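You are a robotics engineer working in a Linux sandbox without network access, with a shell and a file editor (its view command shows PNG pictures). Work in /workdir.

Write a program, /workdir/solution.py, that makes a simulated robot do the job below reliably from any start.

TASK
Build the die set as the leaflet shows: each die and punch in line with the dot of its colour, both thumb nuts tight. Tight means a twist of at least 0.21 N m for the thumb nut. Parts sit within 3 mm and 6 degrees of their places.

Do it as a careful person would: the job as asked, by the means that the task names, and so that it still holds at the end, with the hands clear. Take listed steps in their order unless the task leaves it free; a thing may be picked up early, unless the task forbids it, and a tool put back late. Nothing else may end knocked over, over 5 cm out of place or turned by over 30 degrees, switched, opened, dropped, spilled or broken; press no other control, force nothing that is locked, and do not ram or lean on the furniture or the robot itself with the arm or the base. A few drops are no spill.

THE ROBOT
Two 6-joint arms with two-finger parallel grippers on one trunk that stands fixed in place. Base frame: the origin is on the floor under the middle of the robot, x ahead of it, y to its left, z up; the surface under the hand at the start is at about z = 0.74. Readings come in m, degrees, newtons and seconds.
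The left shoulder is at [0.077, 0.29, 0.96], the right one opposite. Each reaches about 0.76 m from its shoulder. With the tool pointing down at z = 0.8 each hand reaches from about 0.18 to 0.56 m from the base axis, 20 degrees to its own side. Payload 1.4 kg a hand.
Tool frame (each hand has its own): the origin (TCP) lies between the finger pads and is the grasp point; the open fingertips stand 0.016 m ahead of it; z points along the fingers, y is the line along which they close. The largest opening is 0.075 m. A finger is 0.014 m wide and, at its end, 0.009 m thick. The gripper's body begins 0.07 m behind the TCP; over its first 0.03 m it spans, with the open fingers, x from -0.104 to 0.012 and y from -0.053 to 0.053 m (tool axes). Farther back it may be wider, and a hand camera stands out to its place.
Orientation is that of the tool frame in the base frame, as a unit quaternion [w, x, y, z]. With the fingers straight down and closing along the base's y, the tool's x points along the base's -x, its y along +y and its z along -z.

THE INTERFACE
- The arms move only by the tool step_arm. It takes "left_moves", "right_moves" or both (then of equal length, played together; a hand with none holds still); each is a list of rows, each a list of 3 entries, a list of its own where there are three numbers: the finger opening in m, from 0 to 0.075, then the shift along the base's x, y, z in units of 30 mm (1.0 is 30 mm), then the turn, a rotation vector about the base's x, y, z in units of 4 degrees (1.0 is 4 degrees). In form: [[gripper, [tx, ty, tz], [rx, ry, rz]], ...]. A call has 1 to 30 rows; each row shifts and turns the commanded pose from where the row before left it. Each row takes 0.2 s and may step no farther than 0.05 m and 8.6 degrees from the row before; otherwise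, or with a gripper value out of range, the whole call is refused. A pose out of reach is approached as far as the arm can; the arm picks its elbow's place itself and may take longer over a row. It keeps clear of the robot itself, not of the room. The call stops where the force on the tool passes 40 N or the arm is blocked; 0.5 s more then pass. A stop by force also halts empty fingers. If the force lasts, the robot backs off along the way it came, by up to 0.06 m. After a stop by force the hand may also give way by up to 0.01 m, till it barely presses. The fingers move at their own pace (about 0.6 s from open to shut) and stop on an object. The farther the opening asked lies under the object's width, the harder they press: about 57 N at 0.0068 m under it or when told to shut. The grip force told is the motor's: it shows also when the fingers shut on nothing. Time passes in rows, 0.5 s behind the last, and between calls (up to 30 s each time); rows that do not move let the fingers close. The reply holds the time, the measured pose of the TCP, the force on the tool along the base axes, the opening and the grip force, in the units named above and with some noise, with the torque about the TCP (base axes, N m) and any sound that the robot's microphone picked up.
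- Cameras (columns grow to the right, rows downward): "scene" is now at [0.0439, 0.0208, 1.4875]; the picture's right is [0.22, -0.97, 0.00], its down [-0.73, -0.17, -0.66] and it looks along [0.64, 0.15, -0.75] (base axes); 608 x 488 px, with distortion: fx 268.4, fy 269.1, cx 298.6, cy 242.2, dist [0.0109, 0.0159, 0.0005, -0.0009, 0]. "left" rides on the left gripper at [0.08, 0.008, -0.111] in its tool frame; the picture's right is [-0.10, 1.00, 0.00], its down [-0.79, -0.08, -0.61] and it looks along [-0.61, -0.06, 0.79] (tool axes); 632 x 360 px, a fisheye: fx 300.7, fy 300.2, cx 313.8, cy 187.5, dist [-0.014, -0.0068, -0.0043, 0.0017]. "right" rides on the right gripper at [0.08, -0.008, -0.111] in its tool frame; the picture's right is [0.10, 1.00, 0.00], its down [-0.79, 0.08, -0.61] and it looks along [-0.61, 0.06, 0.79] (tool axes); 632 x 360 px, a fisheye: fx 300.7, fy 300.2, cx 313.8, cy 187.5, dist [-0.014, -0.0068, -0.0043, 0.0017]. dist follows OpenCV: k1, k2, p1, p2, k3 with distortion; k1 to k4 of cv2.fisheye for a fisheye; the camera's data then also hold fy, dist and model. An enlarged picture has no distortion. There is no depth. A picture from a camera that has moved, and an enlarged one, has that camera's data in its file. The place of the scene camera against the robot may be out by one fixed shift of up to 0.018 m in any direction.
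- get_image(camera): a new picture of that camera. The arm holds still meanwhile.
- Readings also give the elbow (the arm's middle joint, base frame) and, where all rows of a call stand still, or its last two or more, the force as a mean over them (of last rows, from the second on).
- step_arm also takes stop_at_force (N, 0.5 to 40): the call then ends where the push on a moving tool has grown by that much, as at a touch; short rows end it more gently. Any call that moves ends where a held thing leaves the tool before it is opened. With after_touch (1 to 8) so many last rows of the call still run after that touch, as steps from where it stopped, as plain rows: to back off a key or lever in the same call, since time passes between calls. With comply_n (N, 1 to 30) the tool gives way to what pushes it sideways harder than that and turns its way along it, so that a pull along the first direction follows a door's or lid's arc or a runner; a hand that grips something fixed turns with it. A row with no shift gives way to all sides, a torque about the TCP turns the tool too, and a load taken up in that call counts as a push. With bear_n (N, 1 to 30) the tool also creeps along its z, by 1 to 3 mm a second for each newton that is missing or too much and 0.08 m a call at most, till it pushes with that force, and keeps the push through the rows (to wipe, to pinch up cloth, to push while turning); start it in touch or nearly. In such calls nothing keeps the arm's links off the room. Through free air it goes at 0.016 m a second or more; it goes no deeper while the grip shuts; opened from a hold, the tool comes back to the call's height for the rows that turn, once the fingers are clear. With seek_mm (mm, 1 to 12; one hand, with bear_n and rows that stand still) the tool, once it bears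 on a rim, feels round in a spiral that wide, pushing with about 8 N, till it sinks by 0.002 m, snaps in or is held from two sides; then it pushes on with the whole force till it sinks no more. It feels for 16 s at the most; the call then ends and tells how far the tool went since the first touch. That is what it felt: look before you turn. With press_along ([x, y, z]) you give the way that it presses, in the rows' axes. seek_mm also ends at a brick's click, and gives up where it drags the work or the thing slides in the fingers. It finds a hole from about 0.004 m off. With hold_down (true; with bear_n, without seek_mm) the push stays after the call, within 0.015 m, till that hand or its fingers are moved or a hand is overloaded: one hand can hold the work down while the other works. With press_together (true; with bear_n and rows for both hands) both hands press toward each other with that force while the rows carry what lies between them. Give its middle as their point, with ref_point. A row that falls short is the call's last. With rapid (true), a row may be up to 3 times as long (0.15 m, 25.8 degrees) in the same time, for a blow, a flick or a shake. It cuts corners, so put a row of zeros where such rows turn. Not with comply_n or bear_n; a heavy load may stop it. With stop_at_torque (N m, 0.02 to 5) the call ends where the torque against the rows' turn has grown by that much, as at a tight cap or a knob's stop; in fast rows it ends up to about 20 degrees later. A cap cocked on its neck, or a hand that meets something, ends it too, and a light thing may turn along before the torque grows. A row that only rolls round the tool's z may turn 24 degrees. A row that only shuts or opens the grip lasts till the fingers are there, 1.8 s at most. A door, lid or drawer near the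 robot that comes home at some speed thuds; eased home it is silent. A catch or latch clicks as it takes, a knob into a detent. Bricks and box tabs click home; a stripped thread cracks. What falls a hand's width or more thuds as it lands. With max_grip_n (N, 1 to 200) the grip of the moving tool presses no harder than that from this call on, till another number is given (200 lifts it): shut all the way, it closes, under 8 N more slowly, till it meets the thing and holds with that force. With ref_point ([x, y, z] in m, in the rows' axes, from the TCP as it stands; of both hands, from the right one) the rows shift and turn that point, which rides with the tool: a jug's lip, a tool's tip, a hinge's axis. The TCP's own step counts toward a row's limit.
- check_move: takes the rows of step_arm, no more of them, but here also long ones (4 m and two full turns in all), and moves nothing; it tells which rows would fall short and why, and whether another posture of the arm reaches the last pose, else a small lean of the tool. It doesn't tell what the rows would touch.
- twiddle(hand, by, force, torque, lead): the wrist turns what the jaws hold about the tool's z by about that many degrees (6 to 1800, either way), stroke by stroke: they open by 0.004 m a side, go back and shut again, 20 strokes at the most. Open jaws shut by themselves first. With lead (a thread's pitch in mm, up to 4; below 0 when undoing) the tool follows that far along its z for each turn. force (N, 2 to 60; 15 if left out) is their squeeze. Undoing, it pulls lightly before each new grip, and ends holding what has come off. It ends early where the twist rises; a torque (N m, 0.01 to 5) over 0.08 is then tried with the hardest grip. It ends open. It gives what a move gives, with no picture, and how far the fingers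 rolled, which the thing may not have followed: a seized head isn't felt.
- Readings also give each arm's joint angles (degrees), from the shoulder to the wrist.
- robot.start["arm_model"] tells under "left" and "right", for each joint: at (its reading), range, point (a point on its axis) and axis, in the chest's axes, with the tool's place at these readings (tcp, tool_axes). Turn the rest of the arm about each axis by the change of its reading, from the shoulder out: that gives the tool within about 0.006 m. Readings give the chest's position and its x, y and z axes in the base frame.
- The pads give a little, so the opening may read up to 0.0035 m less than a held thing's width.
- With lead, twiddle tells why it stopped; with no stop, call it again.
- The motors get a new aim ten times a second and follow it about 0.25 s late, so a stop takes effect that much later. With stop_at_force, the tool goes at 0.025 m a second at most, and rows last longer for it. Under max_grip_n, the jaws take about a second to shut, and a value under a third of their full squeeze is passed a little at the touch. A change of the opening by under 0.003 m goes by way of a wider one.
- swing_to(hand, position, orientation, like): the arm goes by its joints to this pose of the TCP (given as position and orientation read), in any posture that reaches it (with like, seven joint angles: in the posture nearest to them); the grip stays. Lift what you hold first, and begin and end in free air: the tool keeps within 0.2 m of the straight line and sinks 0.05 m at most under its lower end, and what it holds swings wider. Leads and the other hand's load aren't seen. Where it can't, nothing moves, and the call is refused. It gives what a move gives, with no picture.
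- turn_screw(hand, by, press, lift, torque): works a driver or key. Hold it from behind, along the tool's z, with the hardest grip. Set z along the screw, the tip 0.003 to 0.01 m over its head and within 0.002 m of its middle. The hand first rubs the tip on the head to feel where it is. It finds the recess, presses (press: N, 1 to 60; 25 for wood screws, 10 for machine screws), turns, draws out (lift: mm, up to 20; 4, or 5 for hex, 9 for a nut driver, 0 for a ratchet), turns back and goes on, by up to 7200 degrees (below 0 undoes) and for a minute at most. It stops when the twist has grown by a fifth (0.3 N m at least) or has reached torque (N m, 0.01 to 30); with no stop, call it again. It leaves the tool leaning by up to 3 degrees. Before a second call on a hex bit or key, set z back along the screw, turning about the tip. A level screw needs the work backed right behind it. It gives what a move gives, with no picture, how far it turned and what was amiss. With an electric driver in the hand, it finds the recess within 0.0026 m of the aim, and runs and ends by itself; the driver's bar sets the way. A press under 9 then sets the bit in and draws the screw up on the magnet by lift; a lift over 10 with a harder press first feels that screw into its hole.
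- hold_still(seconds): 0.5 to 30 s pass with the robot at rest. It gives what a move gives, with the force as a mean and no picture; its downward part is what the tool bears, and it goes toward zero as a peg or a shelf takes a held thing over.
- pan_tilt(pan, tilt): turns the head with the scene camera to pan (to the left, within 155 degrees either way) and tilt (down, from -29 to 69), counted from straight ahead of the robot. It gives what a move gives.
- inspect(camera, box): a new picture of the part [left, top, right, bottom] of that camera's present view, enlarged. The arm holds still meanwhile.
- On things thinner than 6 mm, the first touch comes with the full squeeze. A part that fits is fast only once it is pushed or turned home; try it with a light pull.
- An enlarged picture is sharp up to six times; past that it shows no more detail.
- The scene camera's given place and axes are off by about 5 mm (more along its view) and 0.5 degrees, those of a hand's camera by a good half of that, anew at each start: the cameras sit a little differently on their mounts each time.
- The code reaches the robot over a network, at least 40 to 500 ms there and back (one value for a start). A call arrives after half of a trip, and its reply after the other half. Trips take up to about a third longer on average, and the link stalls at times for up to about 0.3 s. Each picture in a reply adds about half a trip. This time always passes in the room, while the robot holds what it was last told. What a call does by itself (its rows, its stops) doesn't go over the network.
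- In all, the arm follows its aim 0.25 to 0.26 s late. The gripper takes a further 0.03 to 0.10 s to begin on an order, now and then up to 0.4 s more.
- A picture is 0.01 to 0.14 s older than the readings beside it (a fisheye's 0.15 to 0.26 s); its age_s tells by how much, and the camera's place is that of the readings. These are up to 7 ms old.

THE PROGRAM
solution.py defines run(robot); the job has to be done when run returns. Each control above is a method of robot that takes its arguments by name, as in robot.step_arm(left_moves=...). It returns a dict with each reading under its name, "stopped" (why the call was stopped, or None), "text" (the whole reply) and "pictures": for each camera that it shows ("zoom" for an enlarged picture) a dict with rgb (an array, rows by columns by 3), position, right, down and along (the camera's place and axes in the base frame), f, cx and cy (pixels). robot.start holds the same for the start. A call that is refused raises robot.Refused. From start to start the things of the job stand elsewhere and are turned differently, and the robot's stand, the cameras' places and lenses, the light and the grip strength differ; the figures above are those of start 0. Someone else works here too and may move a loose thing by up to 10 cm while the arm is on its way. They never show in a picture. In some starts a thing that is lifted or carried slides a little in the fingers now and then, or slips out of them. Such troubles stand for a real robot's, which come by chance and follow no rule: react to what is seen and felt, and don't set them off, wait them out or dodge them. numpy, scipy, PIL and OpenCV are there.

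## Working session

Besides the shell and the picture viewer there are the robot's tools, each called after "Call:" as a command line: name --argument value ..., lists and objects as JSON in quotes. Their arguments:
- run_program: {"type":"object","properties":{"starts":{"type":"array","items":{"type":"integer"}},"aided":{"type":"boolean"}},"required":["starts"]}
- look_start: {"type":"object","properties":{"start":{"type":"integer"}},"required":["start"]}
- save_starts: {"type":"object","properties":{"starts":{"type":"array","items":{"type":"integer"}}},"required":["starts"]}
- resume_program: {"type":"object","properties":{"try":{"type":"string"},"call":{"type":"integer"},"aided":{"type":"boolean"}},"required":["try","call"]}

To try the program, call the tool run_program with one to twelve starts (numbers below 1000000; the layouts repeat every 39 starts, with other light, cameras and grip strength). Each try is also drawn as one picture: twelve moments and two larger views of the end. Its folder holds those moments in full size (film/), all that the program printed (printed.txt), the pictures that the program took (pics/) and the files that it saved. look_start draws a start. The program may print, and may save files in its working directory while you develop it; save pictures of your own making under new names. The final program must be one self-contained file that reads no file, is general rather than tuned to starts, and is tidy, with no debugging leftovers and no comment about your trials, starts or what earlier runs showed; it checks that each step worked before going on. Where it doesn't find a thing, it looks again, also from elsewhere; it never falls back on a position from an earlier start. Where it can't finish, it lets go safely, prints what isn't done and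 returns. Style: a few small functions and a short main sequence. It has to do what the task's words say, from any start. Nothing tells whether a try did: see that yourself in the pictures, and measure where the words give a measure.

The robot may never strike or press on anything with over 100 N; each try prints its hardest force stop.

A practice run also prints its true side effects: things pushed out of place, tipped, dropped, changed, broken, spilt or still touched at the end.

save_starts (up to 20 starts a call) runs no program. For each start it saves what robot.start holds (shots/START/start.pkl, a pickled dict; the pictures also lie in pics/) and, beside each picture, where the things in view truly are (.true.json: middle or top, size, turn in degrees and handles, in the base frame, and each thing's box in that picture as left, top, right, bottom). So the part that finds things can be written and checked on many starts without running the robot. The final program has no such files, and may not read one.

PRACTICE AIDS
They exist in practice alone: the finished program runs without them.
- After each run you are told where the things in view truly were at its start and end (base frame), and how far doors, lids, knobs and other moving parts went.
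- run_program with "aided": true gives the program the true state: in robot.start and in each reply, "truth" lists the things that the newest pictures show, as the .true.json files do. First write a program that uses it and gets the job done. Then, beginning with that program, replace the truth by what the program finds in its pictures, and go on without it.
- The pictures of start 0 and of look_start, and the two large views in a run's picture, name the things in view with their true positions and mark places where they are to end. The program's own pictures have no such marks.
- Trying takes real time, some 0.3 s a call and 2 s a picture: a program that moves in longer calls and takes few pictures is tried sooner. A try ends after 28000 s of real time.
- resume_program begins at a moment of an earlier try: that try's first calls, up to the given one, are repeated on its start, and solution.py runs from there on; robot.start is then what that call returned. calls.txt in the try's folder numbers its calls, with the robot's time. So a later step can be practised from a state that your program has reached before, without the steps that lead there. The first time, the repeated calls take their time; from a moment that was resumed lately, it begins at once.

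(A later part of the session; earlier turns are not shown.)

```bash
cd /workdir && cat src/10_geometry.py src/20_shapes.py
```

```text
"""Builds the die set: dies, spacers, stripper plate, springs, punch plate, punches, top plate, nuts.

One Kalman filter holds the poses of all things together with the errors of both arms and all
cameras. Pictures correct it by fitting the edges of simple shapes. Every part is picked and
fitted under the eye of the hand camera, and checked before the next one is begun.
"""
from collections import namedtuple
from functools import cache, cached_property
from itertools import permutations, product

import cv2
import numpy as np
from numpy.linalg import inv, norm
from scipy.ndimage import minimum_filter1d
from scipy.spatial import ConvexHull
from scipy.spatial.transform import Rotation

MM, DEG = 0.001, np.pi / 180
X, Y, Z = 0, 1, 2
BENCH_Z = 0.74


class Trouble(Exception):
    """A step did not work."""


# ---------------------------------------------------------------- poses (4 x 4, or stacks of them)

def shift(x=0.0, y=0.0, z=0.0):
    pose = np.zeros(np.broadcast(x, y, z).shape + (4, 4)) + np.eye(4)
    pose[..., X, 3], pose[..., Y, 3], pose[..., Z, 3] = x, y, z
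    return pose


def turn(axis, angle):
    pose = np.zeros(np.shape(angle) + (4, 4)) + np.eye(4)
    i, j = (axis + 1) % 3, (axis + 2) % 3
    pose[..., i, i] = pose[..., j, j] = np.cos(angle)
    pose[..., j, i], pose[..., i, j] = np.sin(angle), -np.sin(angle)
    return pose


def make_pose(position, rotation):
    pose = shift(*position)
    pose[:3, :3] = rotation.as_matrix()
    return pose


def nudge(pose, twist):
    """The pose shifted by twist[:3] and turned about its own origin by twist[3:]."""
    moved = shift(*(pose[:3, 3] + twist[:3]))
    moved[:3, :3] = cv2.Rodrigues(np.asarray(twist[3:], float))[0] @ pose[:3, :3]
    return moved


def gap(goal, pose):
    """The twist that nudges the pose to the goal."""
    spin = Rotation.from_matrix(goal[:3, :3] @ pose[:3, :3].T).as_rotvec()
    return np.r_[goal[:3, 3] - pose[:3, 3], spin]


def carry(pose, points):
    return points @ np.swapaxes(pose[..., :3, :3], -1, -2) + pose[..., None, :3, 3]


def lever(arm):
    """Maps a body's twist about one point to its twist about the point that far from it."""
    matrix = np.eye(6)
    matrix[:3, 3:] = [[0, arm[2], -arm[1]], [-arm[2], 0, arm[0]], [arm[1], -arm[0], 0]]
    return matrix


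def axes(pose):
    """Maps a twist in the pose's own axes to its parent's axes."""
    matrix = np.zeros((6, 6))
    matrix[:3, :3] = matrix[3:, 3:] = pose[:3, :3]
    return matrix


def heading(pose):
    return np.arctan2(pose[..., Y, X], pose[..., X, X])


def lean(pose):
    """The angle between the pose's z and its parent's."""
    return np.arccos(np.clip(pose[..., Z, Z], -1, 1))


def sigmas(shift_mm, turn_deg):
    return np.r_[np.broadcast_to(shift_mm, 3) * MM, np.broadcast_to(turn_deg, 3) * DEG]


# ---------------------------------------------------------------- kinematics

SIDES = {"left": 1, "right": -1}
JOINT_RANGE = np.array([[-148, 173], [-88, 118], [2, 175], [-88, 88], [2, 178], [-118, 118]]) * DEG
SHOULDER, SHOULDER_OUT = np.array([0.06, 0.3, 0.96]), 0.02
UPPER_ARM, FOREARM, FOREARM_BEND, WRIST = 0.264, 0.2522, 13.761 * DEG, 0.074
FLANGE_TO_TCP = shift(0.044, 0, 0.1663)


def links(side, q):
    """The frames of the six joints and of the tool."""
    q = np.moveaxis(q, -1, 0)
    frames = [shift(*SHOULDER * [1, side, 1]) @ turn(Z, -side * q[0])]
    for step in (shift(x=SHOULDER_OUT) @ turn(Y, q[1]),
                 shift(z=UPPER_ARM) @ turn(Y, q[2] - FOREARM_BEND),
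                 shift(z=FOREARM) @ turn(Y, q[3] + FOREARM_BEND),
                 shift(z=WRIST) @ turn(X, side * (np.pi / 2 - q[4])),
                 turn(Z, -side * q[5]),
                 FLANGE_TO_TCP):
        frames.append(frames[-1] @ step)
    return frames


def joint_twists(side, frames):
    """The tool's twist for each joint's turning, as columns."""
    spins = np.array([frame[:3, axis] * sign for frame, axis, sign
                      in zip(frames, (Z, Y, Y, Y, X, Z), (-side, 1, 1, 1, -side, -side))])
    arms = frames[-1][:3, 3] - np.array([frame[:3, 3] for frame in frames[:6]])
    return np.c_[np.cross(spins, arms), spins].T


def joints_for(side, tool):
    """Joint angles for a tool pose, and the length of reach that is left (below 0: too far)."""
    wrist = (tool @ inv(FLANGE_TO_TCP))[..., :3, 3] - SHOULDER * [1, side, 1]
    azimuth = np.arctan2(wrist[..., Y], wrist[..., X])
    hand = turn(Z, -azimuth) @ tool
    pitch = np.arctan2(hand[..., X, Z], hand[..., Z, Z]) % (2 * np.pi)
    out = np.hypot(wrist[..., X], wrist[..., Y]) - SHOULDER_OUT - WRIST * np.sin(pitch)
    up = wrist[..., Z] - WRIST * np.cos(pitch)
    span = np.hypot(out, up)
    elbow = np.arccos(np.clip((span ** 2 - UPPER_ARM ** 2 - FOREARM ** 2) / (2 * UPPER_ARM * FOREARM), -1, 1))
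    lift = np.arctan2(out, up) - np.arctan2(FOREARM * np.sin(elbow), UPPER_ARM + FOREARM * np.cos(elbow))
    q = [-side * azimuth, lift, elbow + FOREARM_BEND, pitch - lift - elbow - FOREARM_BEND,
         np.pi / 2 + side * np.arcsin(np.clip(hand[..., Y, Z], -1, 1)),
         -side * np.arctan2(hand[..., Y, X], hand[..., Y, Y])]
    return np.stack(q, -1), UPPER_ARM + FOREARM - span


def gravity_torques(side, frames):
    """Roughly what the arm's own weight does at each joint, in N m."""
    places = [frame[:3, 3] for frame in frames]
    middles = [(places[1] + places[2]) / 2, (places[2] + places[3]) / 2, (places[3] + places[4]) / 2,
               places[4], places[5] + 0.076 * frames[5][:3, Z]]
    weights = np.outer([1.4, 1.0, 0.45, 0.4, 0.9], [0, 0, -9.81])
    spins = joint_twists(side, frames)[3:].T
    return np.array([np.cross(np.array(middles) - places[j], weights)[max(j - 1, 0):].sum(0) @ spins[j]
                     for j in range(6)])


# ---------------------------------------------------------------- shapes (given in mm)

class Solid:
    """A convex body: its corners, its bounding planes and points on its skin."""

    def __init__(self, corners_mm):
        self.corners = np.array(corners_mm, float) * MM
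        self.hull = ConvexHull(self.corners)
        planes = np.unique(self.hull.equations.round(6), axis=0)
        self.planes = np.resize(planes, (max(16, len(planes)), 4))

    def skin(self, spacing):
        points = []
        for a, b, c in self.corners[self.hull.simplices]:
            steps = int(max(norm(a - b), norm(b - c), norm(c - a)) / spacing) + 1
            u, v = np.array([(i, j) for i in range(steps + 1) for j in range(steps + 1 - i)]).T / steps
            points.append(a + np.outer(u, b - a) + np.outer(v, c - a))
        points = np.vstack([self.corners] + points)
        return points[np.unique((points / spacing).round(), axis=0, return_index=True)[1]]


def box(xs, ys, zs):
    return Solid(list(product(xs, ys, zs)))


def ring(radius, z, x=0, y=0, count=28):
    """Points round a level circle and their tangents."""
    angles = (np.arange(count) + 0.5) * 2 * np.pi / count
    cos, sin = np.cos(angles), np.sin(angles)
    return np.c_[x + radius * cos, y + radius * sin, z + 0 * cos] * MM, np.c_[-sin, cos, 0 * cos]


def line(start, end):
    """Points along a straight edge and their tangents."""
    start, end = np.array(start, float), np.array(end, float)
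    count = int(np.clip(norm(end - start) / 3, 6, 30))
    along = (np.arange(count)[:, None] + 0.5) / count
    return (start + along * (end - start)) * MM, np.tile((end - start) / norm(end - start), (count, 1))


def rim(half_x, half_y, z, corner=7):
    """The four sides of a level rectangle with rounded corners."""
    x, y = half_x - corner, half_y - corner
    return ([line((-x, s * half_y, z), (x, s * half_y, z)) for s in (-1, 1)]
            + [line((s * half_x, -y, z), (s * half_x, y, z)) for s in (-1, 1)])


Drum = namedtuple("Drum", "radius foot top x", defaults=[0])


class Shape:
    """The solids and edges of a thing, about the middle of its foot. The first solid bears its paint.

    A profile lists (radius, z) of a turned part, from the top outward and down; its inner corners are edges.
    """

    def __init__(self, solids=(), drums=(), edges=(), painted=None, profiles=()):
        self.drums, self.edges, self.profiles = drums, list(edges), [np.array(profile, float) for profile in profiles]
        self.solids = list(solids) + [
            Solid(np.vstack([ring(d.radius, z, d.x, count=12)[0] for z in (d.foot, d.top)]) / MM) for d in drums]
        self.corners = np.vstack([solid.corners for solid in self.solids])
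        self.height = self.corners[:, Z].max()
        if painted is None:
            size = np.ptp(self.solids[0].corners, axis=0)
            painted = self.solids[0].skin(size.min() / 4)
            painted = painted[painted[:, Z] > size[Z] - MM] if size[Y] > 50 * MM else painted
        self.painted = np.random.default_rng(0).permutation(painted)[:120]

    @cached_property
    def skin(self):
        return np.vstack([solid.skin(5 * MM) for solid in self.solids])

    def outline(self, eye):
        """Points, tangents and edge numbers of the edges, with the drums' flanks as seen from the eye."""
        edges = list(self.edges)
        for profile in self.profiles:
            for before, corner, after in zip(profile, profile[1:], profile[2:]):
                points, tangents = ring(*corner)
                sight = np.c_[(np.cross(tangents, [0, 0, 1]) * (eye - points)).sum(1), eye[Z] - points[:, Z]]
                shown = np.any([sight @ [-dz, dr] > 0 for dr, dz in (corner - before, after - corner)], axis=0)
                edges.append((points[shown], tangents[shown]))
        for d in self.drums:
            x, y = eye[X] / MM - d.x, eye[Y] / MM
            for side in (-1, 1) if np.hypot(x, y) > 1.5 * d.radius else ():
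                angle = np.arctan2(y, x) + side * np.arccos(d.radius / np.hypot(x, y))
                flank = d.x + d.radius * np.cos(angle), d.radius * np.sin(angle)
                edges.append(line((*flank, d.foot + 1), (*flank, d.top - 1)))
        numbers = np.concatenate([np.full(len(points), i) for i, (points, _) in enumerate(edges)])
        return np.vstack([e[0] for e in edges]), np.vstack([e[1] for e in edges]), numbers


STATIONS, PILLARS, DOT_ROW = (-37.5, -12.5, 12.5, 37.5), (-63, 63), -31
HOLDER_SEATS = list(product((-60, -20, 20, 60), (-22, 22)))
BASE_TOP, STUD_TOP, HOLDER_TOP, RAIL_TOP = 24, 128, 58, 12


def plate(thickness, punch_holes):
    holes = [ring(7.4, thickness, x) for x in PILLARS] + [ring(r, thickness, x, count=16) for x, r in punch_holes]
    return Shape([box((-80, 80), (-21, 21), (0, thickness))],
                 edges=rim(79.6, 20.6, thickness) + rim(80, 21, 0.3) + holes)


def sleeve(height, radius):
    return Shape(drums=[Drum(radius, 0, height)], edges=[ring(7, height), ring(7, 0)],
                 profiles=[[(0, height), (10.6, height), (11, height - 0.4), (11, 0.3), (10.7, 0)]])


def leaflet_border(margin):
    """Points that lie the margin outside the leaflet's foot and its lower sides."""
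    y = 211 + margin
    return np.vstack([line((-2 - margin, -y, 3), (-2 - margin, y, 3))[0]]
                     + [line((4, side, 13), (58, side, 101))[0] for side in (-y, y)])


SHAPES = {
    "base": Shape([box((-85, 85), (-40, 40), (0, BASE_TOP))],
                  [Drum(r, foot, top, x) for x in PILLARS for r, foot, top in ((6, BASE_TOP, 107), (4, 109, STUD_TOP))],
                  rim(84.5, 39.5, BASE_TOP) + [ring(3, STUD_TOP, x, count=12) for x in PILLARS]
                  + [ring(r, BASE_TOP, x, y, 16) for x in STATIONS for r, y in ((8.4, 0), (6, DOT_ROW))]),
    "holder": Shape([box((-82, 82), (-40, 40), (0, HOLDER_TOP))],
                    edges=rim(81.6, 39.6, HOLDER_TOP) + rim(82, 40, 2)),
    "rack": Shape([box((x - 6, x + 6), (-105, 105), (0, RAIL_TOP)) for x in (-50, 50)],
                  edges=[line((x, -100, z), (x, 100, z)) for x in (-56, -44, 44, 56) for z in (0, RAIL_TOP)]),
    "leaflet": Shape([Solid([(x, y, z) for x, z in ((0, 0), (-2, 3), (154, 259), (200, 0)) for y in (-211, 211)])],
                     edges=[line((-2, -205, 3), (-2, 205, 3))]
                     + [line((-2, y, 3), (76, y, 131)) for y in (-211, 211)], painted=leaflet_border(9)),
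    "die": Shape(drums=[Drum(9.5, 12, 24), Drum(7, 0, 12)], edges=[ring(5, 24, count=20)],
                 profiles=[[(0, 24), (9, 24), (9.5, 23.5), (9.5, 12.2), (7, 12)], [(7, 12), (7, 1), (6.1, 0), (0, 0)]]),
    "punch": Shape(drums=[Drum(7.5, 51, 61), Drum(4, 0, 51)],
                   profiles=[[(0, 61), (6.45, 61), (7.5, 60), (7.5, 51.1), (4, 51)], [(4, 51), (4, 0), (0, 0)]]),
    "spacer": sleeve(16, 11),
    "spring": sleeve(32, 10.7),
    "nut": Shape(drums=[Drum(15, 6, 16), Drum(9.4, 0, 6)], edges=[ring(4.9, 16, count=16)],
                 profiles=[[(0, 16), (14, 16), (15, 15), (15, 6.5), (14, 6)], [(9.4, 6), (9.4, 0.5), (8.9, 0)]]),
    "stripper plate": plate(8, [(x, 4.8) for x in STATIONS]),
    "punch plate": plate(10, [(x, 4.8) for x in STATIONS]),
    "top plate": plate(12, []),
}


@cache
def finger(side, opening):
    """How one finger looks in the tool frame, as two solids, for an opening in mm."""
    def section(z, back, front, thickness):
        return [(x, side * (opening / 2 + y), z) for x in (back, front) for y in (0, thickness)]

    return [Solid(section(16.5, -7, 6.5, 6) + section(-12, -31, 10, 10)),
            Solid(section(-12, -31, 10, 10) + section(-32, -54, 11, 18) + section(-64, -104, 12, 27))]


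FINGER_STEPS = [  # the room that a finger takes up, as blocks: x from and to, thickness, z from and to
    (-7, 7, 9, 4, 16.5), (-32, 7.5, 10, -13, 4.5), (-51, 9.5, 18, -33, -13), (-79, 9.5, 24, -42, -33),
    (-96, 10, 26.5, -64, -42)]
PALM, SLIDE = box((-104, 12), (-53, 53), (-100, -70)), box((-80, -8), (-53, 53), (-70, -63))
FINGER_OUTLINES = Shape([PALM], edges=[
    line(*[(x, side * (37.5 + y), z) for x, y, z in ends]) for side in (-1, 1) for ends in (
        [(4, 0, 16.6), (-5, 0, 16.6)], [(-8, 0, 14.5), (-26, 0, -6.5)], [(6.8, 2.4, 12.5), (10, 4.6, -13)])])
```

```bash
cd /workdir && cat src/60_arm.py src/70_plan.py
```

```text
# ---------------------------------------------------------------- moving an arm

PARKED = np.array([-85, -10, 110, 80, 90, 0]) * DEG
JOINT_LAG = np.array([0.25, 0.2, 0.2, 0.33, 0.38, 0.35]) * DEG
LAG_BY_LOAD = np.array([0, 0.056, 0.045, 0.1, 0.1, 0.1]) * DEG
FULL_OPENING, RUNG = 75 * MM, 8 * MM
WRIST_BALLS = np.array([[0, 0, 0, 45], [-35, 0, 35, 38], [-62, 0, 74, 42]]) * MM


@cache
def hand_cloud(opening):
    """Balls (x, y, z, radius) that stand for the gripper, with the opening in mm."""
    steps = [box((back, front), side * (opening / 2 + np.array([0, thickness])), zs)
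             for back, front, thickness, *zs in FINGER_STEPS for side in (-1, 1)]
    groups = [(steps[:4], 5 * MM, 0), (steps[4:], 9 * MM, 1 * MM), ([PALM, SLIDE], 9 * MM, 2 * MM)]
    balls = [[*point, radius] for solids, spacing, radius in groups for s in solids for point in s.skin(spacing)]
    camera = [[88, y, -121, 17] for y in (-7, 7)] + [[x, 0, -123, 11] for x in range(0, 80, 13)]
    return np.vstack([balls, np.array(camera + [[-44, 0, z, 40] for z in (-115, -140, -170)]) * MM])


def clearances(points, radii, solids, reach=25 * MM):
    """For each set of balls and each solid near any of them, the distance between them, up to the reach."""
    rows, grown = [np.full(len(points), reach)], reach + radii
    low, high = (points - grown[:, None]).min(1), (points + grown[:, None]).max(1)
    for solid, pose in solids:
        corners = carry(pose, solid.corners)
        least, most = corners.min(0), corners.max(0)
        sets = np.flatnonzero(((low < most) & (high > least)).all(1))
        if len(sets):
            near = np.ones((len(sets), len(radii)), bool)
            for axis in (X, Y, Z):
                near &= np.abs(points[sets, :, axis] - (least + most)[axis] / 2) < (most - least)[axis] / 2 + grown
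            which, ball = np.nonzero(near)
            planes = solid.planes @ inv(pose)
            distances = (planes[:, :3] @ points[sets[which], ball].T + planes[:, 3:]).max(0) - radii[ball]
            rows.append(np.full(len(points), reach))
            np.minimum.at(rows[-1], sets[which], distances)
    return np.array(rows).T


class Arm:
    def __init__(self, robot, world, name):
        self.robot, self.world, self.name, self.side = robot, world, name, SIDES[name]
        self.aim, self.moves = self.read_pose(robot.start), 4
        self.tool = Tool(world.belief, self.side, self.read_joints(robot.start))
        self.lens = robot.start["pictures"][name]
        self.camera = Frame(world.belief, self.tool, inv(self.aim) @ camera_pose(self.lens), sigmas(3, 0.35))
        self.opening = self.width = FULL_OPENING
        self.held = None

    def read_pose(self, reply):
        w, x, y, z = reply[f"{self.name}_orientation"]
        return make_pose(reply[f"{self.name}_position"], Rotation.from_quat([x, y, z, w]))

    def read_joints(self, reply):
        """The joint readings, made finer by the reading of the tool's pose."""
        q = np.delete(reply[f"{self.name}_joint angles"], 2) * DEG
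        frames, weights = links(self.side, q), 0.03 * DEG / sigmas(0.05, 0.07)
        twists = joint_twists(self.side, frames) * weights[:, None]
        rest = gap(self.read_pose(reply), frames[-1]) * weights
        return q + np.linalg.solve(twists.T @ twists + np.eye(6), twists.T @ rest)

    def read(self, reply):
        self.tool.moved(self.read_joints(reply))
        self.width = reply[f"{self.name}_width"]

    def resume(self, reply):
        """Goes on from where a call that ends by itself has left the hand."""
        self.read(reply)
        self.aim, self.moves = self.read_pose(reply), 0

    def blinds(self):
        opening = round(self.width / MM)
        return [PALM, *finger(-1, opening), *finger(1, opening)]

    def rows_to(self, poses):
        """Rows that lead the aim through the poses, in steps that the robot takes without rounding."""
        rows, grain = [], sigmas(0.1, 0.01)
        for pose in poses:
            step = gap(pose, self.aim)
            for left in range(int(max(norm(step[:3]) / (49 * MM), norm(step[3:]) / (8.4 * DEG))) + 1, 0, -1):
                step = (gap(pose, self.aim) / left / grain).round() * grain
                rows.append([float(self.opening), (step[:3] / 0.03).tolist(), (step[3:] / (4 * DEG)).tolist()])
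                self.aim = nudge(self.aim, step)
        return rows

    def send(self, poses):
        rows = self.rows_to(poses)
        for first in range(0, len(rows), 30):
            reply = self.robot.step_arm(**{f"{self.name}_moves": rows[first:first + 30]})
            if reply["stopped"]:
                self.resume(reply)
                raise Trouble(f"the {self.name} arm {reply['stopped']}")
            self.read(reply)

    def lag(self, q):
        """How far friction lets each joint trail its aim."""
        return JOINT_LAG + LAG_BY_LOAD * np.abs(gravity_torques(self.side, links(self.side, q)))

    def follow(self, path, stride, free=True):
        """Leads the joints along the path, aiming ahead by their lag; free moves show where the aim truly is."""
        start, last = self.tool.q, path[-1] - path[max(len(path) - 4, 0)]
        lead = self.lag(path[-1]) * np.sign(last) * (np.abs(last) > 0.05 * DEG)
        aims = np.vstack([joints_for(self.side, self.aim)[0], path[1:] + lead])
        aims = np.clip(aims, *(JOINT_RANGE + [0.3 * DEG, -0.3 * DEG]).T)
        aims[:, 2] = np.maximum(aims[:, 2], FOREARM_BEND + DEG)
        poses = links(self.side, spaced(self.side, aims, stride))[-1]
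        self.send([*poses[1:], poses[-1]])
        if free:
            if norm(gap(*links(self.side, np.array([path[-1], self.tool.q]))[-1])[:3]) > 15 * MM:
                raise Trouble(f"the {self.name} arm is held up")
            strain, lag = aims[-1] - self.tool.q, self.lag(self.tool.q)
            slid = (np.abs(self.tool.q - start) > 0.4 * DEG) & (lead != 0)
            surplus = strain - np.where(slid, lead, np.clip(strain, -lag, lag))
            self.aim = links(self.side, aims[-1] - surplus / min(self.moves + 1, 5))[-1]
            self.moves += slid.sum() > 2

    def joints_to(self, pose):
        rough = self.tool.exact_joints(pose, self.tool.way)
        return self.tool.exact_joints(pose, np.clip(self.tool.way + (rough - self.tool.q) / (0.25 * DEG), -1, 1))

    def slide(self, pose, stride=15 * MM, free=True):
        """Moves the tool along a straight line to the pose."""
        here, end = self.tool.pose, self.joints_to(pose)
        twist = gap(pose, here)
        shares = np.linspace(0, 1, int(norm(twist[:3]) / (8 * MM)) + 2)
        path = self.tool.rough_joints(np.array([nudge(here, twist * share) for share in shares]))[0]
        path += np.outer(1 - shares, self.tool.q - path[0]) + np.outer(shares, end - path[-1])
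        self.follow(path, stride, free)

    def miss(self, pose, point):
        """How far a point of the tool is from where the pose would have it."""
        return (carry(pose, point[None]) - carry(self.tool.pose, point[None]))[0]

    def settle(self, pose, across, up=1.5 * MM, point=np.zeros(3), tries=5):
        """Brings the tool to the pose, within the given distances across and up."""
        for _ in range(tries):
            miss = self.miss(pose, point)
            if norm(miss[:2]) < across and abs(miss[Z]) < up and norm(gap(pose, self.tool.pose)[3:]) < 1.2 * DEG:
                return True
            self.slide(pose)
        return False

    def rise(self, height, stride=15 * MM):
        self.slide(shift(z=height) @ self.tool.pose, stride)

    def stir(self, radius):
        """Leads the aim twice round a small level circle."""
        angles = np.arange(12) * 60 * DEG
        self.send([*shift(radius * np.cos(angles), radius * np.sin(angles)) @ self.aim, self.aim])

    def grip(self, opening):
        self.opening = opening
        self.send([self.aim])

    def gaps(self, tools, balls, solids):
        """The distances of the solids from the wrist and from these balls of the tool, at each of its poses."""
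        wrists = links(self.side, joints_for(self.side, tools)[0])[3]
        points = [carry(poses.astype(np.float32), cloud[:, :3].astype(np.float32))
                  for poses, cloud in ((tools, balls), (wrists, WRIST_BALLS))]
        return clearances(np.concatenate(points, 1), np.r_[balls[:, 3], WRIST_BALLS[:, 3]], solids)

    def room(self, path, solids):
        """The least distance of the arm and its load from the solids, at each of these joint readings."""
        tools = links(self.side, path + self.world.belief.mean[self.tool.offset])[-1]
        balls = hand_cloud(round((self.width if self.held else max(self.opening, self.width)) / MM))
        if self.held:
            load = carry(self.held.seen_from(self.tool)[0], self.held.shape.skin)
            balls = np.vstack([balls, np.c_[load, np.zeros(len(load))]])
        return self.gaps(self.tool.locate(path[-1], np.zeros(6))[0] @ inv(tools[-1]) @ tools, balls, solids).min(1)

    def ladder(self, q, solids):
        """A way up from these joint readings: straight if that is clear, else bending back to where there is room."""
        frames, (ups, backs) = links(self.side, q), np.mgrid[:21, :21] * RUNG
        poses = shift(-backs * frames[0][X, X], -backs * frames[0][Y, X], ups) @ frames[-1]
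        limits = np.minimum(JOINT_RANGE[:, 0] + [0, 0, 20 * DEG, 0, 0, 0], q), np.maximum(JOINT_RANGE[:, 1] - 3 * DEG, q)
        cells = np.clip(joints_for(self.side, poses)[0], *limits)
        room = self.room(cells[:, 0], solids)
        if (room > min(room[0] - 1 * MM, 15 * MM)).all():
            return cells[:, 0]
        room = self.room(cells.reshape(-1, 6), solids).reshape(ups.shape)
        tolls = 1 + (12 * MM / np.maximum(room - min(room[0, 0], 0) + 1 * MM, 0.05 * MM)) ** 2
        ways = {(0, 0): (0, [(0, 0)])}
        for i, j in list(np.ndindex(ups.shape))[1:]:
            cost, way = min(ways[cell] for cell in ((i - 1, j), (i, j - 1), (i - 1, j - 1)) if cell in ways)
            ways[i, j] = cost + tolls[i, j], way + [(i, j)]
        return np.array([cells[cell] for cell in min(ways[len(ups) - 1, j] for j in range(len(ups)))[1]])

    def squeeze(self, path, solids):
        """The room along the path, and how far it falls short of what is wanted; less is wanted near its ends."""
        places, room = links(self.side, path)[-1][:, :3, 3], self.room(path, solids)
        from_ends = norm(places[:, None, :2] - places[[0, -1], :2], axis=2)
        wanted = np.minimum((room[[0, -1]] - 3 * MM + 0.4 * from_ends).min(1), 22 * MM)
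        return room, ((wanted - room) / np.maximum(room - np.minimum(wanted, 0) + 3 * MM, 1e-6)).max()

    def travel(self, goal):
        """Goes by the joints to these readings on the lowest way that is clear, slowly where it is narrow."""
        solids, best = self.world.solids(self.held), (None, np.inf, None)
        ascent, descent = self.ladder(self.tool.q, solids), self.ladder(goal, solids)
        for out, back in sorted(product(range(0, len(ascent), 5), range(0, len(descent), 5)), key=sum):
            path = spaced(self.side, np.vstack([ascent[:out + 1], descent[back::-1]]), 10 * MM)
            best = min(best, (*self.squeeze(path, solids), path), key=lambda way: way[1])
            if best[1] <= 0:
                break
        room, shortfall, path = best
        if shortfall > 30:
            raise Trouble(f"there is no clear way for the {self.name} arm")
        self.follow(path, np.clip(4 * MM + 1.6 * minimum_filter1d(room, 3), 10 * MM, (32 if self.held else 42) * MM))

    def climb(self, height):
        self.follow(self.ladder(self.tool.q, self.world.solids(self.held))[:2 + int(height / RUNG)], 12 * MM)

    def is_parked(self):
        return np.abs(self.tool.q - PARKED).max() < 3 * DEG

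    def park(self):
        if not self.is_parked():
            self.travel(PARKED)

    def view(self, points, least=190):
        """An enlarged picture round these points of the base frame."""
        rays = carry(inv(self.camera.pose), points)
        aside = norm(rays[:, :2], axis=1, keepdims=True) + 1e-9
        pixels = [self.lens["cx"], self.lens["cy"]] + self.lens["f"] * np.arctan2(aside, rays[:, 2:]) * rays[:, :2] / aside
        size = np.array(self.lens["rgb"].shape[1::-1]) - 1
        pixels = np.clip(pixels, 0, size)
        half = np.clip(np.ptp(pixels, axis=0).max() + 30, least, size.min()) / 2
        middle = np.clip((pixels.min(0) + pixels.max(0)) / 2, half, size - half)
        area = np.r_[middle - half, middle + half].round().astype(int).tolist()
        return as_view(self.robot.inspect(camera=self.name, box=area)["pictures"]["zoom"], self.camera)

    def see_fingers(self):
        """Learns from the open fingers' outline how the camera sits on the hand."""
        view = self.view(carry(self.tool.pose, box((0, 1), (-45, 45), (-10, 20)).corners))
        guess, jacobian = self.tool.seen_from(self.camera)
        fit = Fitter(view, FINGER_OUTLINES, None, guess, self.tool.doubt(self.camera), []).run()
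        if fit.score > SURE_FIT:
            self.world.belief.learn(jacobian, fit.information, fit.pull)
        return fit.score > SURE_FIT


def spaced(side, path, stride):
    """The joint path in even rows, none of which takes the tool farther than the stride or 7.5 degrees."""
    shares = np.linspace(0, len(path) - 1, 8 * len(path) + 17)
    fine = np.array([np.interp(shares, np.arange(len(path)), column) for column in path.T]).T
    poses = links(side, fine)[-1]
    shifts = norm(np.diff(poses[:, :3, 3], axis=0), axis=1)
    turns = norm(np.diff(poses[:, :3, :3], axis=0), axis=(1, 2)) / np.sqrt(2)
    strides = np.interp(shares[1:], np.arange(len(path)), np.broadcast_to(stride, len(path)))
    rows = np.r_[0, np.cumsum(np.maximum(shifts / strides, turns / (7.5 * DEG)) + 1e-9)]
    marks = np.linspace(0, rows[-1], int(rows[-1]) + 2)
    return np.array([np.interp(marks, rows, column) for column in fine.T]).T


# ---------------------------------------------------------------- choosing grasps

DOWN = turn(Y, np.pi)
SPINS, FLIPS = turn(Z, np.arange(0, 360, 7.5) * DEG), turn(Z, np.array([0, np.pi]))
TILTS = np.array([-45, -30, -20, -10, 0, 10, 20, 28, 35, 42, 48, 54]) * DEG
TIP_HEIGHT = {"die": 14.5, "punch": 53, "spacer": 5, "spring": 18, "nut": 7}
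HOVER, PICK_GAP, RELEASE_GAP = 30 * MM, 12 * MM, 7 * MM

# A place for a part, in a frame: it meets its hole or pin `entry` above the pose, and may be let go `drop` above it.
Goal = namedtuple("Goal", "frame pose entry drop")
Move = namedtuple("Move", "cost arm grasp goal")
NO_MOVE = Move(np.inf, None, None, None)


def is_round(thing):
    return not is_flat(thing)


def grip_width(thing):
    return np.ptp(thing.shape.solids[0].corners[:, Y]) / (np.cos(15 * DEG) if is_round(thing) else 1)


def symmetries(thing):
    return SPINS if is_round(thing) else FLIPS


def placed(goal):
    return (goal.frame.pose if goal.frame else np.eye(4)) @ goal.pose


def tilted(tilts):
    """The tool tilted about its closing line, with the lowest corners of its pads level with the origin."""
    corner = 6.5 * MM * np.clip(tilts / (45 * DEG), -1, 1)
    raised = shift(z=(6.5 * MM - np.abs(corner)) * np.abs(np.sin(tilts)))
    return raised @ turn(Y, -tilts) @ DOWN @ shift(0.5 * MM - corner, 0, -16.5 * MM)


def grid(*ranges):
    return np.array(list(product(*ranges)), float).T


def plate_grasps(thing, finely):
    tilts, rolls, offsets = (grid(range(-48, 55, 6), range(-20, 21, 4), range(-72, 73, 9)) if finely else
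                             grid((-30, -20, -10, 0, 10, 20, 35), (0, -7, 7), (0, -15, 15, -28, 28)))
    middle = thing.shape.height / 2
    poses = (shift(offsets * MM, 0, middle) @ turn(X, rolls * DEG) @ shift(z=min(2 * MM - middle, -3.5 * MM))
             @ tilted(tilts * DEG))
    return FLIPS @ poses[:, None], (tilts / 30) ** 2 + (rolls / 5) ** 2 + (offsets / 22) ** 2


def upright_grasps(thing, finely):
    tilts, rolls = grid(range(-57, 64, 3), range(-24, 25, 6)) if finely else grid(TILTS / DEG, [0])
    head, slant = thing.shape.drums[0], np.abs(np.sin(rolls * DEG))
    tips = np.minimum(TIP_HEIGHT[thing.kind] + 25 * slant, head.top - 3.5 - head.radius * slant)
    poses = turn(Z, (tilts + rolls) % 10 * DEG) @ shift(z=tips * MM) @ turn(X, rolls * DEG) @ tilted(tilts * DEG)
    return SPINS @ poses[:, None], (tilts / 28) ** 2 + (rolls / 7) ** 2


def grasps(thing, pose, finely):
    """Tool poses in the thing's frame, each with its variants by symmetry, and what each costs."""
    if is_flat(thing):
        return plate_grasps(thing, finely)
    if lean(pose) < 30 * DEG:
        return upright_grasps(thing, finely)
    tools, costs = tilted(TILTS), (TILTS / (28 * DEG)) ** 2
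    head = carry(pose, thing.shape.solids[0].corners)
    foot = shift(*head.mean(0)[:2], max(head[:, Z].min() + 2.5 * MM, head.mean(0)[Z] - 7 * MM))
    if lean(pose) > 150 * DEG:
        return inv(pose) @ foot @ SPINS @ tools[:, None], costs
    along = np.arctan2(pose[Y, Z], pose[X, Z]) + np.array([0, np.pi])
    return (inv(pose) @ foot @ turn(Z, along)[:, None] @ tools).reshape(-1, 1, 4, 4), np.tile(costs, 2)


def strain(arm, tools, lift):
    """How near the arm comes to its limits, at these tool poses and the lift above them."""
    worst = 0
    for poses in (tools, shift(z=lift) @ tools):
        q, reach = arm.tool.rough_joints(poses)
        spare = np.minimum(q - JOINT_RANGE[:, 0], JOINT_RANGE[:, 1] - q)
        cost = 12 * MM / np.maximum(reach, 1e-6) + (4 * DEG / np.maximum(spare, 1e-6)).sum(-1)
        worst = np.maximum(worst, np.where((reach > 3 * MM) & (spare > 2 * DEG).all(-1), cost, np.inf))
    return worst


def pose_costs(arm, tools, lift, opening, solids, margin=1.2 * MM):
    """The strain, and how near the solids come to the gripper and to its camera's line of sight."""
    costs = strain(arm, tools, lift)
    if solids is None:
        return costs
    balls, sight = hand_cloud(round(opening / MM)), np.linspace(arm.camera.local[:3, 3], [14 * MM, 0, -6 * MM], 20)
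    some = np.vstack([balls[::12], balls[-12:]])
    for height, cloud, weight in ((0, some, 0), (lift, some, 0), (0, balls, 1)):
        rest = np.isfinite(costs)
        gaps = arm.gaps(shift(z=height) @ tools[rest], cloud, solids)
        crowding = (4 * MM / np.maximum(gaps, 1e-6) - 0.16).sum(1)
        costs[rest] += np.where(gaps.min(1) > margin, weight * crowding, np.inf)
    rest = np.isfinite(costs)
    sight_gaps = clearances(carry(tools[rest], sight), np.zeros(len(sight)), solids, 6 * MM).min(1)
    costs[rest] += np.where(sight_gaps > -2 * MM, (6 - sight_gaps / MM) ** 2 / 8, np.inf)
    return costs


def lift_for(world, thing, pose):
    """How far a thing is raised when it is picked: out of its hole, or off its pillar."""
    if thing.kind in ("die", "punch"):
        return max(HOVER, (thing.shape.drums[0].foot + 15) * MM)
    return max(HOVER, (BENCH_Z + (STUD_TOP + 12) * MM - pose[Z, 3]) * is_over(world.base, pose[:3, 3]))


def release_costs(arm, thing, holds, goal, solids, margin=2.2 * MM):
    """For tool poses in the thing's frame: the cost of each variant at the goal, and the height to let go at."""
    tools = placed(goal) @ symmetries(thing) @ holds[:, None]
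    costs, heights = np.full(tools.shape[:2], np.inf), np.zeros(tools.shape[:2])
    for height in np.linspace(0, goal.drop, 4 if goal.drop and solids else 1):
        rest = costs > 6
        new = pose_costs(arm, shift(z=height) @ tools[rest], goal.entry + 15 * MM - height,
                         grip_width(thing) + RELEASE_GAP, solids, margin) + 2 * height / max(goal.drop, MM)
        heights[rest] = np.where(new < costs[rest], height, heights[rest])
        costs[rest] = np.minimum(costs[rest], new)
    return costs, heights


class Picks:
    """The ways to pick a thing from a pose with one arm."""

    def __init__(self, arm, thing, pose, solids, finely=False):
        self.arm, self.thing = arm, thing
        if arm.held is thing and pose is None:
            self.holds, self.costs = arm.tool.seen_from(thing)[0][None], np.zeros(1)
            return
        variants, own = grasps(thing, pose, finely)
        lift = lift_for(arm.world, thing, pose)
        variety = np.random.default_rng(thing.mishaps).exponential(min(thing.mishaps, 3), len(own))
        costs = pose_costs(arm, pose @ variants, lift, grip_width(thing) + PICK_GAP, solids) + (own + variety)[:, None]
        order = [i for i in np.argsort(costs.min(1))[:24] if np.isfinite(costs[i].min())]
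        self.holds, self.costs = variants[order, costs[order].argmin(1)], costs[order].min(1)

    def to(self, goal, solids):
        if not len(self.costs):
            return NO_MOVE
        costs = self.costs + release_costs(self.arm, self.thing, self.holds, goal, solids)[0].min(1)
        if goal.entry:
            costs += (lean(DOWN @ self.holds) / (22 * DEG)) ** 2
            costs[np.abs(self.holds[:, Z, Y]) > np.sin(10 * DEG)] = np.inf
        return Move(costs.min(), self.arm, self.holds[costs.argmin()], goal)


def cheapest(moves):
    return min(moves, key=lambda move: move.cost)


def rest_stops(world, thing):
    """Free places on the bench where the thing can be set down to be picked anew."""
    spots = carry(world.bench.pose, grid(*(np.arange(-half, half, 30 * MM) for half in world.bench_half), [0]).T)
    spots = spots[world.on_bench(spots, 45 * MM)]
    attitudes = [turn(Z, yaw * DEG) for yaw in (0, 45, 90, 135)] if is_flat(thing) else [np.eye(4)]
    if is_round(thing) and lean(thing.pose) > 60 * DEG:
        attitudes += [turn(Z, yaw * DEG) @ turn(Y, np.pi / 2) for yaw in (0, 90, 180, 270)]
    others = [(solid, pose) for solid, pose in world.solids(thing) if solid not in [STAND, *FURNITURE]]
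    for attitude in attitudes[thing.kind == "punch":]:
        poses = shift(*spots.T) @ on_floor(thing.shape, attitude, 0)
        points = carry(poses, thing.shape.skin[::3])
        free = clearances(points, np.zeros(points.shape[1]), others, 30 * MM).min(1) >= 30 * MM
        free &= world.on_bench(points, 25 * MM).all(1)
        yield from (Goal(None, pose, 0.0, 0.0) for pose in poses[free])


def free_seats(world, thing):
    """The holder's empty holes, for a die or a punch."""
    taken = [other.pose[:2, 3] for other in world.things() if other is not thing and is_round(other)]
    for x, y in HOLDER_SEATS if thing.kind in world.seat_rows and world.holder.found else ():
        depth = thing.shape.drums[0].foot * MM
        seat = Goal(world.holder, shift(x * MM, y * MM, HOLDER_TOP * MM - depth), depth, 4 * MM)
        if y * world.seat_rows[thing.kind] > 0 and all(norm(placed(seat)[:2, 3] - at) > 20 * MM for at in taken):
            yield seat


def next_move(world, thing, goal, direct=True):
    """The move that takes the thing to its goal, or to a stop from which it is easier to get there."""
    solids = world.solids(thing)
    picks = [Picks(arm, thing, None, solids) for arm in world.arms if arm.held is thing]
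    if not picks:
        picks = [Picks(arm, thing, thing.pose, solids) for arm in world.arms]
        if min(pick.costs.min(initial=np.inf) for pick in picks) > 6:
            picks += [Picks(arm, thing, thing.pose, solids, finely=True) for arm in world.arms]
    best = cheapest(pick.to(goal, solids) for pick in picks) if direct else NO_MOVE
    if best.cost < 11:
        return best

    def by_way_of(stop, solids):
        first = cheapest(pick.to(stop, solids) for pick in picks)
        if first.cost == np.inf:
            return first
        second = cheapest(Picks(arm, thing, placed(stop), solids).to(goal, solids) for arm in world.arms)
        return first._replace(cost=first.cost + min(second.cost, 40 + 10 * lean(stop.pose)) + 1)

    spots = list(rest_stops(world, thing))
    stops = [*free_seats(world, thing), *(spots[i] for i in np.random.default_rng(0).permutation(len(spots))[:70])]
    hopes = sorted((by_way_of(stop, None) for stop in stops), key=lambda move: move.cost)
    for count, hope in enumerate(hopes[:12]):
        if hope.cost < best.cost and (count < 4 or best.cost > 25):
            best = cheapest([best, by_way_of(hope.goal, solids)])
    if best.cost == np.inf:
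        raise Trouble(f"the {thing} cannot be reached")
    return best
```

```bash
cd /workdir && cat src/80_job.py
```

```text
# ---------------------------------------------------------------- looking

def corners_of(*things):
    return np.vstack([carry(thing.pose, thing.shape.corners) for thing in things])


def scene_picture(robot, area):
    size = np.array(robot.start["pictures"]["scene"]["rgb"].shape[1::-1]) - 1
    area = np.clip(area, 0, np.tile(size, 2)).round().astype(int).tolist()
    return robot.inspect(camera="scene", box=area)["pictures"]["zoom"]


def bench_view(robot, world):
    """A sharp view of the whole bench, taken with both arms out of the way."""
    for arm in world.arms:
        arm.park()
    lens, (depth, length), pictures = robot.start["pictures"]["scene"], world.bench_half / MM, []
    for start in np.arange(-2, 2) * length / 2:
        part = box((-depth, depth), (start - 15, start + length / 2 + 15), (0, 50)).corners
        rays = carry(inv(world.head.pose) @ world.bench.pose, part)
        pixels = [lens["cx"], lens["cy"]] + lens["f"] * rays[:, :2] / rays[:, 2:]
        pictures.append(scene_picture(robot, np.r_[pixels.min(0), pixels.max(0)]))
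    return mosaic(pictures, world.head)


def survey(robot, world):
    """Finds the bench and all that is on it; returns the dots' places by colour."""
    for arm in world.arms:
        arm.see_fingers()
        arm.park()
    robot.pan_tilt(pan=12, tilt=55)
    picture = scene_picture(robot, [0, 0, 1e4, 1e4])
    world.head.put(None, camera_pose(picture), sigmas(10, 0.5))
    world.set_bench(as_view(picture, world.head))
    view = bench_view(robot, world)
    world.find_leaflet(view)
    for thing in world.kit:
        world.search(view, thing)
    world.find_rack(view)
    return world.read_dots(view)


def take_turn(arm):
    for other in arm.world.arms:
        if other is not arm:
            other.park()


def overlook(arm, spot, height, tilt=10, spin=0):
    """Takes the hand to where its camera looks down on the spot; the height is in mm, the angles in degrees."""
    shoulder = SHOULDER[:2] * [1, arm.side]
    azimuth, radius = np.arctan2(*(spot[:2] - shoulder)[::-1]), min(norm(spot[:2] - shoulder) - 30 * MM, 0.43)
    pose = (shift(*shoulder, BENCH_Z + height * MM) @ turn(Z, azimuth) @ shift(radius)
            @ turn(Z, spin * DEG * (radius < 0.43)) @ turn(Y, -tilt * DEG) @ DOWN)
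    for back in np.arange(0, 0.2, 0.02):
        q = arm.joints_to(shift(-back) @ pose)
        if arm.room(q[None], arm.world.solids(None))[0] >= 25 * MM:
            break
    take_turn(arm)
    arm.travel(q)


def look(arm, *things):
    """Corrects the belief by a picture of the things, and by the plates and blocks that it shows."""
    world, view = arm.world, arm.view(corners_of(*things))
    seen = [world.observe(view, thing) for thing in things]
    for other in world.things():
        if other not in things and is_flat(other):
            world.observe(view, other)
    return all(seen)


def get_bearings(arm):
    """Calibrates an arm by looking at the base and the holder from high above."""
    base, holder = arm.world.base, arm.world.holder
    for thing, *stance in ((base, 230), (holder, 200), (base, 190, 0, 50), (base, 190, 20, -50)):
        overlook(arm, thing.pose[:3, 3], *stance)
        look(arm, thing)


def hand_views(world):
    """Wide views from the hands, over the base, the holder and along the bench."""
    along = carry(world.bench.pose, grid([0], np.linspace(-0.7, 0.7, 4) * world.bench_half[1], [0]).T)
    for spot in [world.base.pose[:3, 3], world.holder.pose[:3, 3], *along]:
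        for arm in sorted(world.arms, key=lambda arm: -arm.side * spot[Y])[:1 + (abs(spot[Y]) < 0.15)]:
            overlook(arm, spot, 210, 0)
            yield arm.view(spot[None], least=360)


def take_stock(robot, world, wanted):
    """Finds anew all that is not yet fitted; the wanted thing is looked for from elsewhere too."""
    def find(view, thing):
        return (thing.found and world.observe(view, thing, np.diag(sigmas([4, 4, 0], [0, 0, 3])))
                or world.search(view, thing))

    view = bench_view(robot, world)
    seen = [thing for thing in world.kit if not thing.fitted and find(view, thing)]
    if wanted not in seen and not any(find(view, wanted) for view in hand_views(world)):
        wanted.found = False
        raise Trouble(f"the {wanted} is nowhere to be seen")


# ---------------------------------------------------------------- picking and placing

PINCH = np.array([0, 0, 12]) * MM
ASIDES = np.array([(0, 0), (0, 0), (1.5, 0), (-1.5, 0), (0, 1.5), (0, -1.5)]) * MM


def up(height, pose):
    return shift(z=height) @ pose


def approach(arm, target, *things):
    """Travels to the pose that target() gives; where that is a narrow place, looks at the things before going in."""
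    solids = arm.world.solids(arm.held)
    rungs = arm.ladder(arm.joints_to(target()), solids)
    roomy = np.argmax(np.minimum(arm.room(rungs, solids), 15 * MM))
    if roomy > 3:
        arm.travel(rungs[roomy])
        look(arm, *things)
    arm.travel(arm.joints_to(target()))


def grips(arm, thing):
    return -4.5 * MM < arm.width - grip_width(thing) < 2.5 * MM


def pick(arm, thing, grasp):
    lift = lift_for(arm.world, thing, thing.pose)
    take_turn(arm)
    arm.opening = grip_width(thing) + PICK_GAP
    approach(arm, lambda: up(lift, thing.pose @ grasp), thing)
    for height, within in ((14 * MM, 3 * MM), (0, 2 * MM)):
        if not look(arm, thing):
            raise Trouble(f"the {thing} is not where it was")
        arm.settle(up((arm.tool.pose - thing.pose @ grasp)[Z, 3], thing.pose @ grasp), within, 5 * MM)
        arm.slide(up(height, thing.pose @ grasp))
    look(arm, thing)
    arm.settle(thing.pose @ grasp, 1 * MM, 1 * MM, tries=3)
    arm.grip(0.0)
    if not grips(arm, thing):
        raise Trouble(f"the grip on the {thing} failed")
    take_hold(arm, thing)
    arm.rise(lift)
    check_hold(arm)


def take_hold(arm, thing):
    """Lets the thing ride on the hand, centred between the pads."""
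    thing.hand_to(arm.tool)
    roll = abs(thing.local[Y, Z]) / DEG
    thing.loosen(thing.slack(sigmas([0.5, 2.5, 0.5], [2.5 + roll, 2, 2.5]), PINCH))
    middle = [(x, 0, z) for x in ((-0.05, 0.05) if is_flat(thing) else (0,)) for z in (0, thing.shape.height)]
    thing.pin(arm.tool, middle, Y, 0.0, 0.3 * MM + thing.shape.height * max(roll - 3, 0) * DEG / 3)
    arm.held = thing


def check_hold(arm, view=None):
    thing = arm.held
    view = view or arm.view(corners_of(thing), 130)
    sinking = np.r_[arm.tool.pose[Z, :3] * [2.5, 0, 2.5] * MM, 0, 0, 0]
    slack = np.c_[thing.slack(sigmas([0.7, 0.2, 0.7], [0.5, 8, 0.5]), PINCH), sinking]
    if not any(arm.world.observe(view, thing, slack * wider) for wider in (1, 3)):
        raise Trouble(f"the {thing} is not seen in the hand")


def plan_release(arm, goal):
    """The variant of the goal pose that suits the true hold best, and the height to let go at."""
    thing = arm.held
    hold = arm.tool.seen_from(thing)[0]
    costs, heights = release_costs(arm, thing, hold[None], goal, arm.world.solids(thing), 0.3 * MM)
    best = costs[0].argmin()
    if costs[0, best] == np.inf:
        raise Trouble(f"the {thing} cannot be put down as it is held")
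    return goal._replace(pose=goal.pose @ symmetries(thing)[best]), heights[0, best]


def tool_for(arm, goal, height):
    return up(height, placed(goal)) @ arm.tool.seen_from(arm.held)[0]


def height_over(thing, goal):
    """How far the thing, or a plate's higher end, is above the goal."""
    feet = np.outer(PILLARS, [MM * is_flat(thing), 0, 0])
    return (carry(thing.pose, feet) - carry(placed(goal), feet))[:, Z].max()


def look_at_work(arm, goal):
    """Sees how the thing is held and where it is to go. Over the bare bench, the hold need not be seen."""
    thing, world = arm.held, arm.world
    view = arm.view(corners_of(thing, *[goal.frame] * bool(goal.frame)))
    if goal.frame:
        check_hold(arm, view)
    else:
        world.observe(view, thing)
    return [other for other in world.things() if other is not thing and is_flat(other) and world.observe(view, other)]


def line_up(arm, goal, height):
    foot = arm.held.seen_from(arm.tool)[0][:3, 3]
    arm.settle(tool_for(arm, goal, height), 1 * MM, 1.5 * MM, foot, tries=3)
    look_at_work(arm, goal)
    arm.settle(tool_for(arm, goal, height), 0.7 * MM, 2 * MM, foot)


def work_down(arm, goal, release):
    """Lowers the held thing by stages, stirring it where it catches; returns the height at which it ends."""
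    height, step, stuck = height_over(arm.held, goal), 10 * MM, 0
    while height > release + 1.5 * MM and stuck < 3:
        stage = max(release - 0.5 * MM, height - step)
        arm.slide(tool_for(arm, goal, stage), 5 * MM, free=False)
        if stuck:
            arm.stir((0.5 + 1.5 * stuck) * MM)
        look_at_work(arm, goal)
        height = height_over(arm.held, goal)
        stuck = stuck + 1 if height > stage + 2 * MM else 0
        step = 6 * MM if stuck else 18 * MM
    return height


def lower(arm, goal, release):
    """Brings the held thing down to where it is let go; if it will not go, backs off and tries a little aside."""
    height = goal.entry
    for aside in ASIDES:
        aim = goal._replace(pose=shift(*aside) @ goal.pose)
        line_up(arm, aim, height + 4 * MM)
        height = work_down(arm, aim, release)
        if height < release + 3 * MM:
            return
    raise Trouble(f"the {arm.held} does not go in")


def put(arm, goal):
    thing, world = arm.held, arm.world
    goal, release = plan_release(arm, goal)
    approach(arm, lambda: tool_for(arm, goal, goal.entry + 18 * MM), goal.frame or thing)
    if not look_at_work(arm, goal) and goal.frame:
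        raise Trouble(f"the {goal.frame} is not where it was")
    lower(arm, goal, release)
    arm.grip(grip_width(thing) + RELEASE_GAP)
    arm.held = None
    if goal.frame:
        thing.put(goal.frame, goal.pose, sigmas([0.5, 0.5, 0.3], 0.5))
    else:
        thing.hand_to(None)
        thing.loosen(np.diag(sigmas(1.5, 2)))
    arm.rise(max(25 * MM, goal.entry - release))
    view = arm.view(corners_of(thing, *[goal.frame] * bool(goal.frame)))
    if goal.frame:
        world.observe(view, goal.frame)
    if not world.observe(view, thing, np.diag(sigmas([1.5, 1.5, 2 + release / MM / 2], 4))):
        raise Trouble(f"the {thing} is not where it was put")


def is_at(thing, goal):
    pose = inv(placed(goal)) @ thing.pose
    return thing.found and norm(pose[:3, 3]) < 2.5 * MM and lean(pose) < 5 * DEG


def back_off(arm):
    """Takes the hand up and out of the work; what it no longer grips is lost."""
    thing = arm.held
    if thing:
        arm.grip(0.0)
        if grips(arm, thing):
            return arm.climb(lift_for(arm.world, thing, thing.pose))
        thing.hand_to(None)
        thing.found, arm.held = False, None
    if arm.opening == 0:
        arm.grip(min(arm.width + RELEASE_GAP, FULL_OPENING))
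    if not arm.is_parked():
        arm.climb(HOVER)


def free_hands(world, goal):
    """Backs both hands off and sets aside what they hold."""
    for arm in world.arms:
        back_off(arm)
        if arm.held:
            put(arm, next_move(world, arm.held, goal, direct=False).goal)


def install(robot, world, thing, goal):
    """Brings the thing to its goal; after a mishap, starts afresh from a new look at the bench."""
    in_order = thing.found
    for _ in range(9):
        try:
            if not in_order:
                free_hands(world, goal)
                take_stock(robot, world, thing)
            if not is_at(thing, goal):
                move = next_move(world, thing, goal)
                pick(move.arm, thing, move.grasp)
                put(move.arm, move.goal)
            in_order, thing.fitted = True, is_at(thing, goal)
            if thing.fitted:
                return
        except Trouble as trouble:
            print(trouble)
            in_order, thing.mishaps = False, thing.mishaps + 1
    raise Trouble(f"the {thing} is not in its place")


def steps(world, dots):
    """The leaflet's steps up to the nuts: each thing with its goal."""
    def goal(x, z, entry, drop, frame=world.base):
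        return Goal(frame, shift(x * MM, 0, z * MM), entry * MM, drop * MM)

    punch_plate = world.parts("punch plate")[0]
    for colour, x in dots.items():
        yield world.parts("die", colour)[0], goal(x, 12, 12, 3)
    for spacer, x in zip(world.parts("spacer"), PILLARS):
        yield spacer, goal(x, 24, 104, 45)
    yield world.parts("stripper plate")[0], goal(0, 40, 88, 30)
    for spring, x in zip(world.parts("spring"), PILLARS):
        yield spring, goal(x, 48, 80, 20)
    yield punch_plate, goal(0, 80, 48, 6)
    way = np.sign(punch_plate.seen_from(world.base)[0][X, X])
    for colour, x in dots.items():
        yield world.parts("punch", colour)[0], goal(way * x, -41, 51, 4, punch_plate)
    yield world.parts("top plate")[0], goal(0, 100, 28, 3)
```

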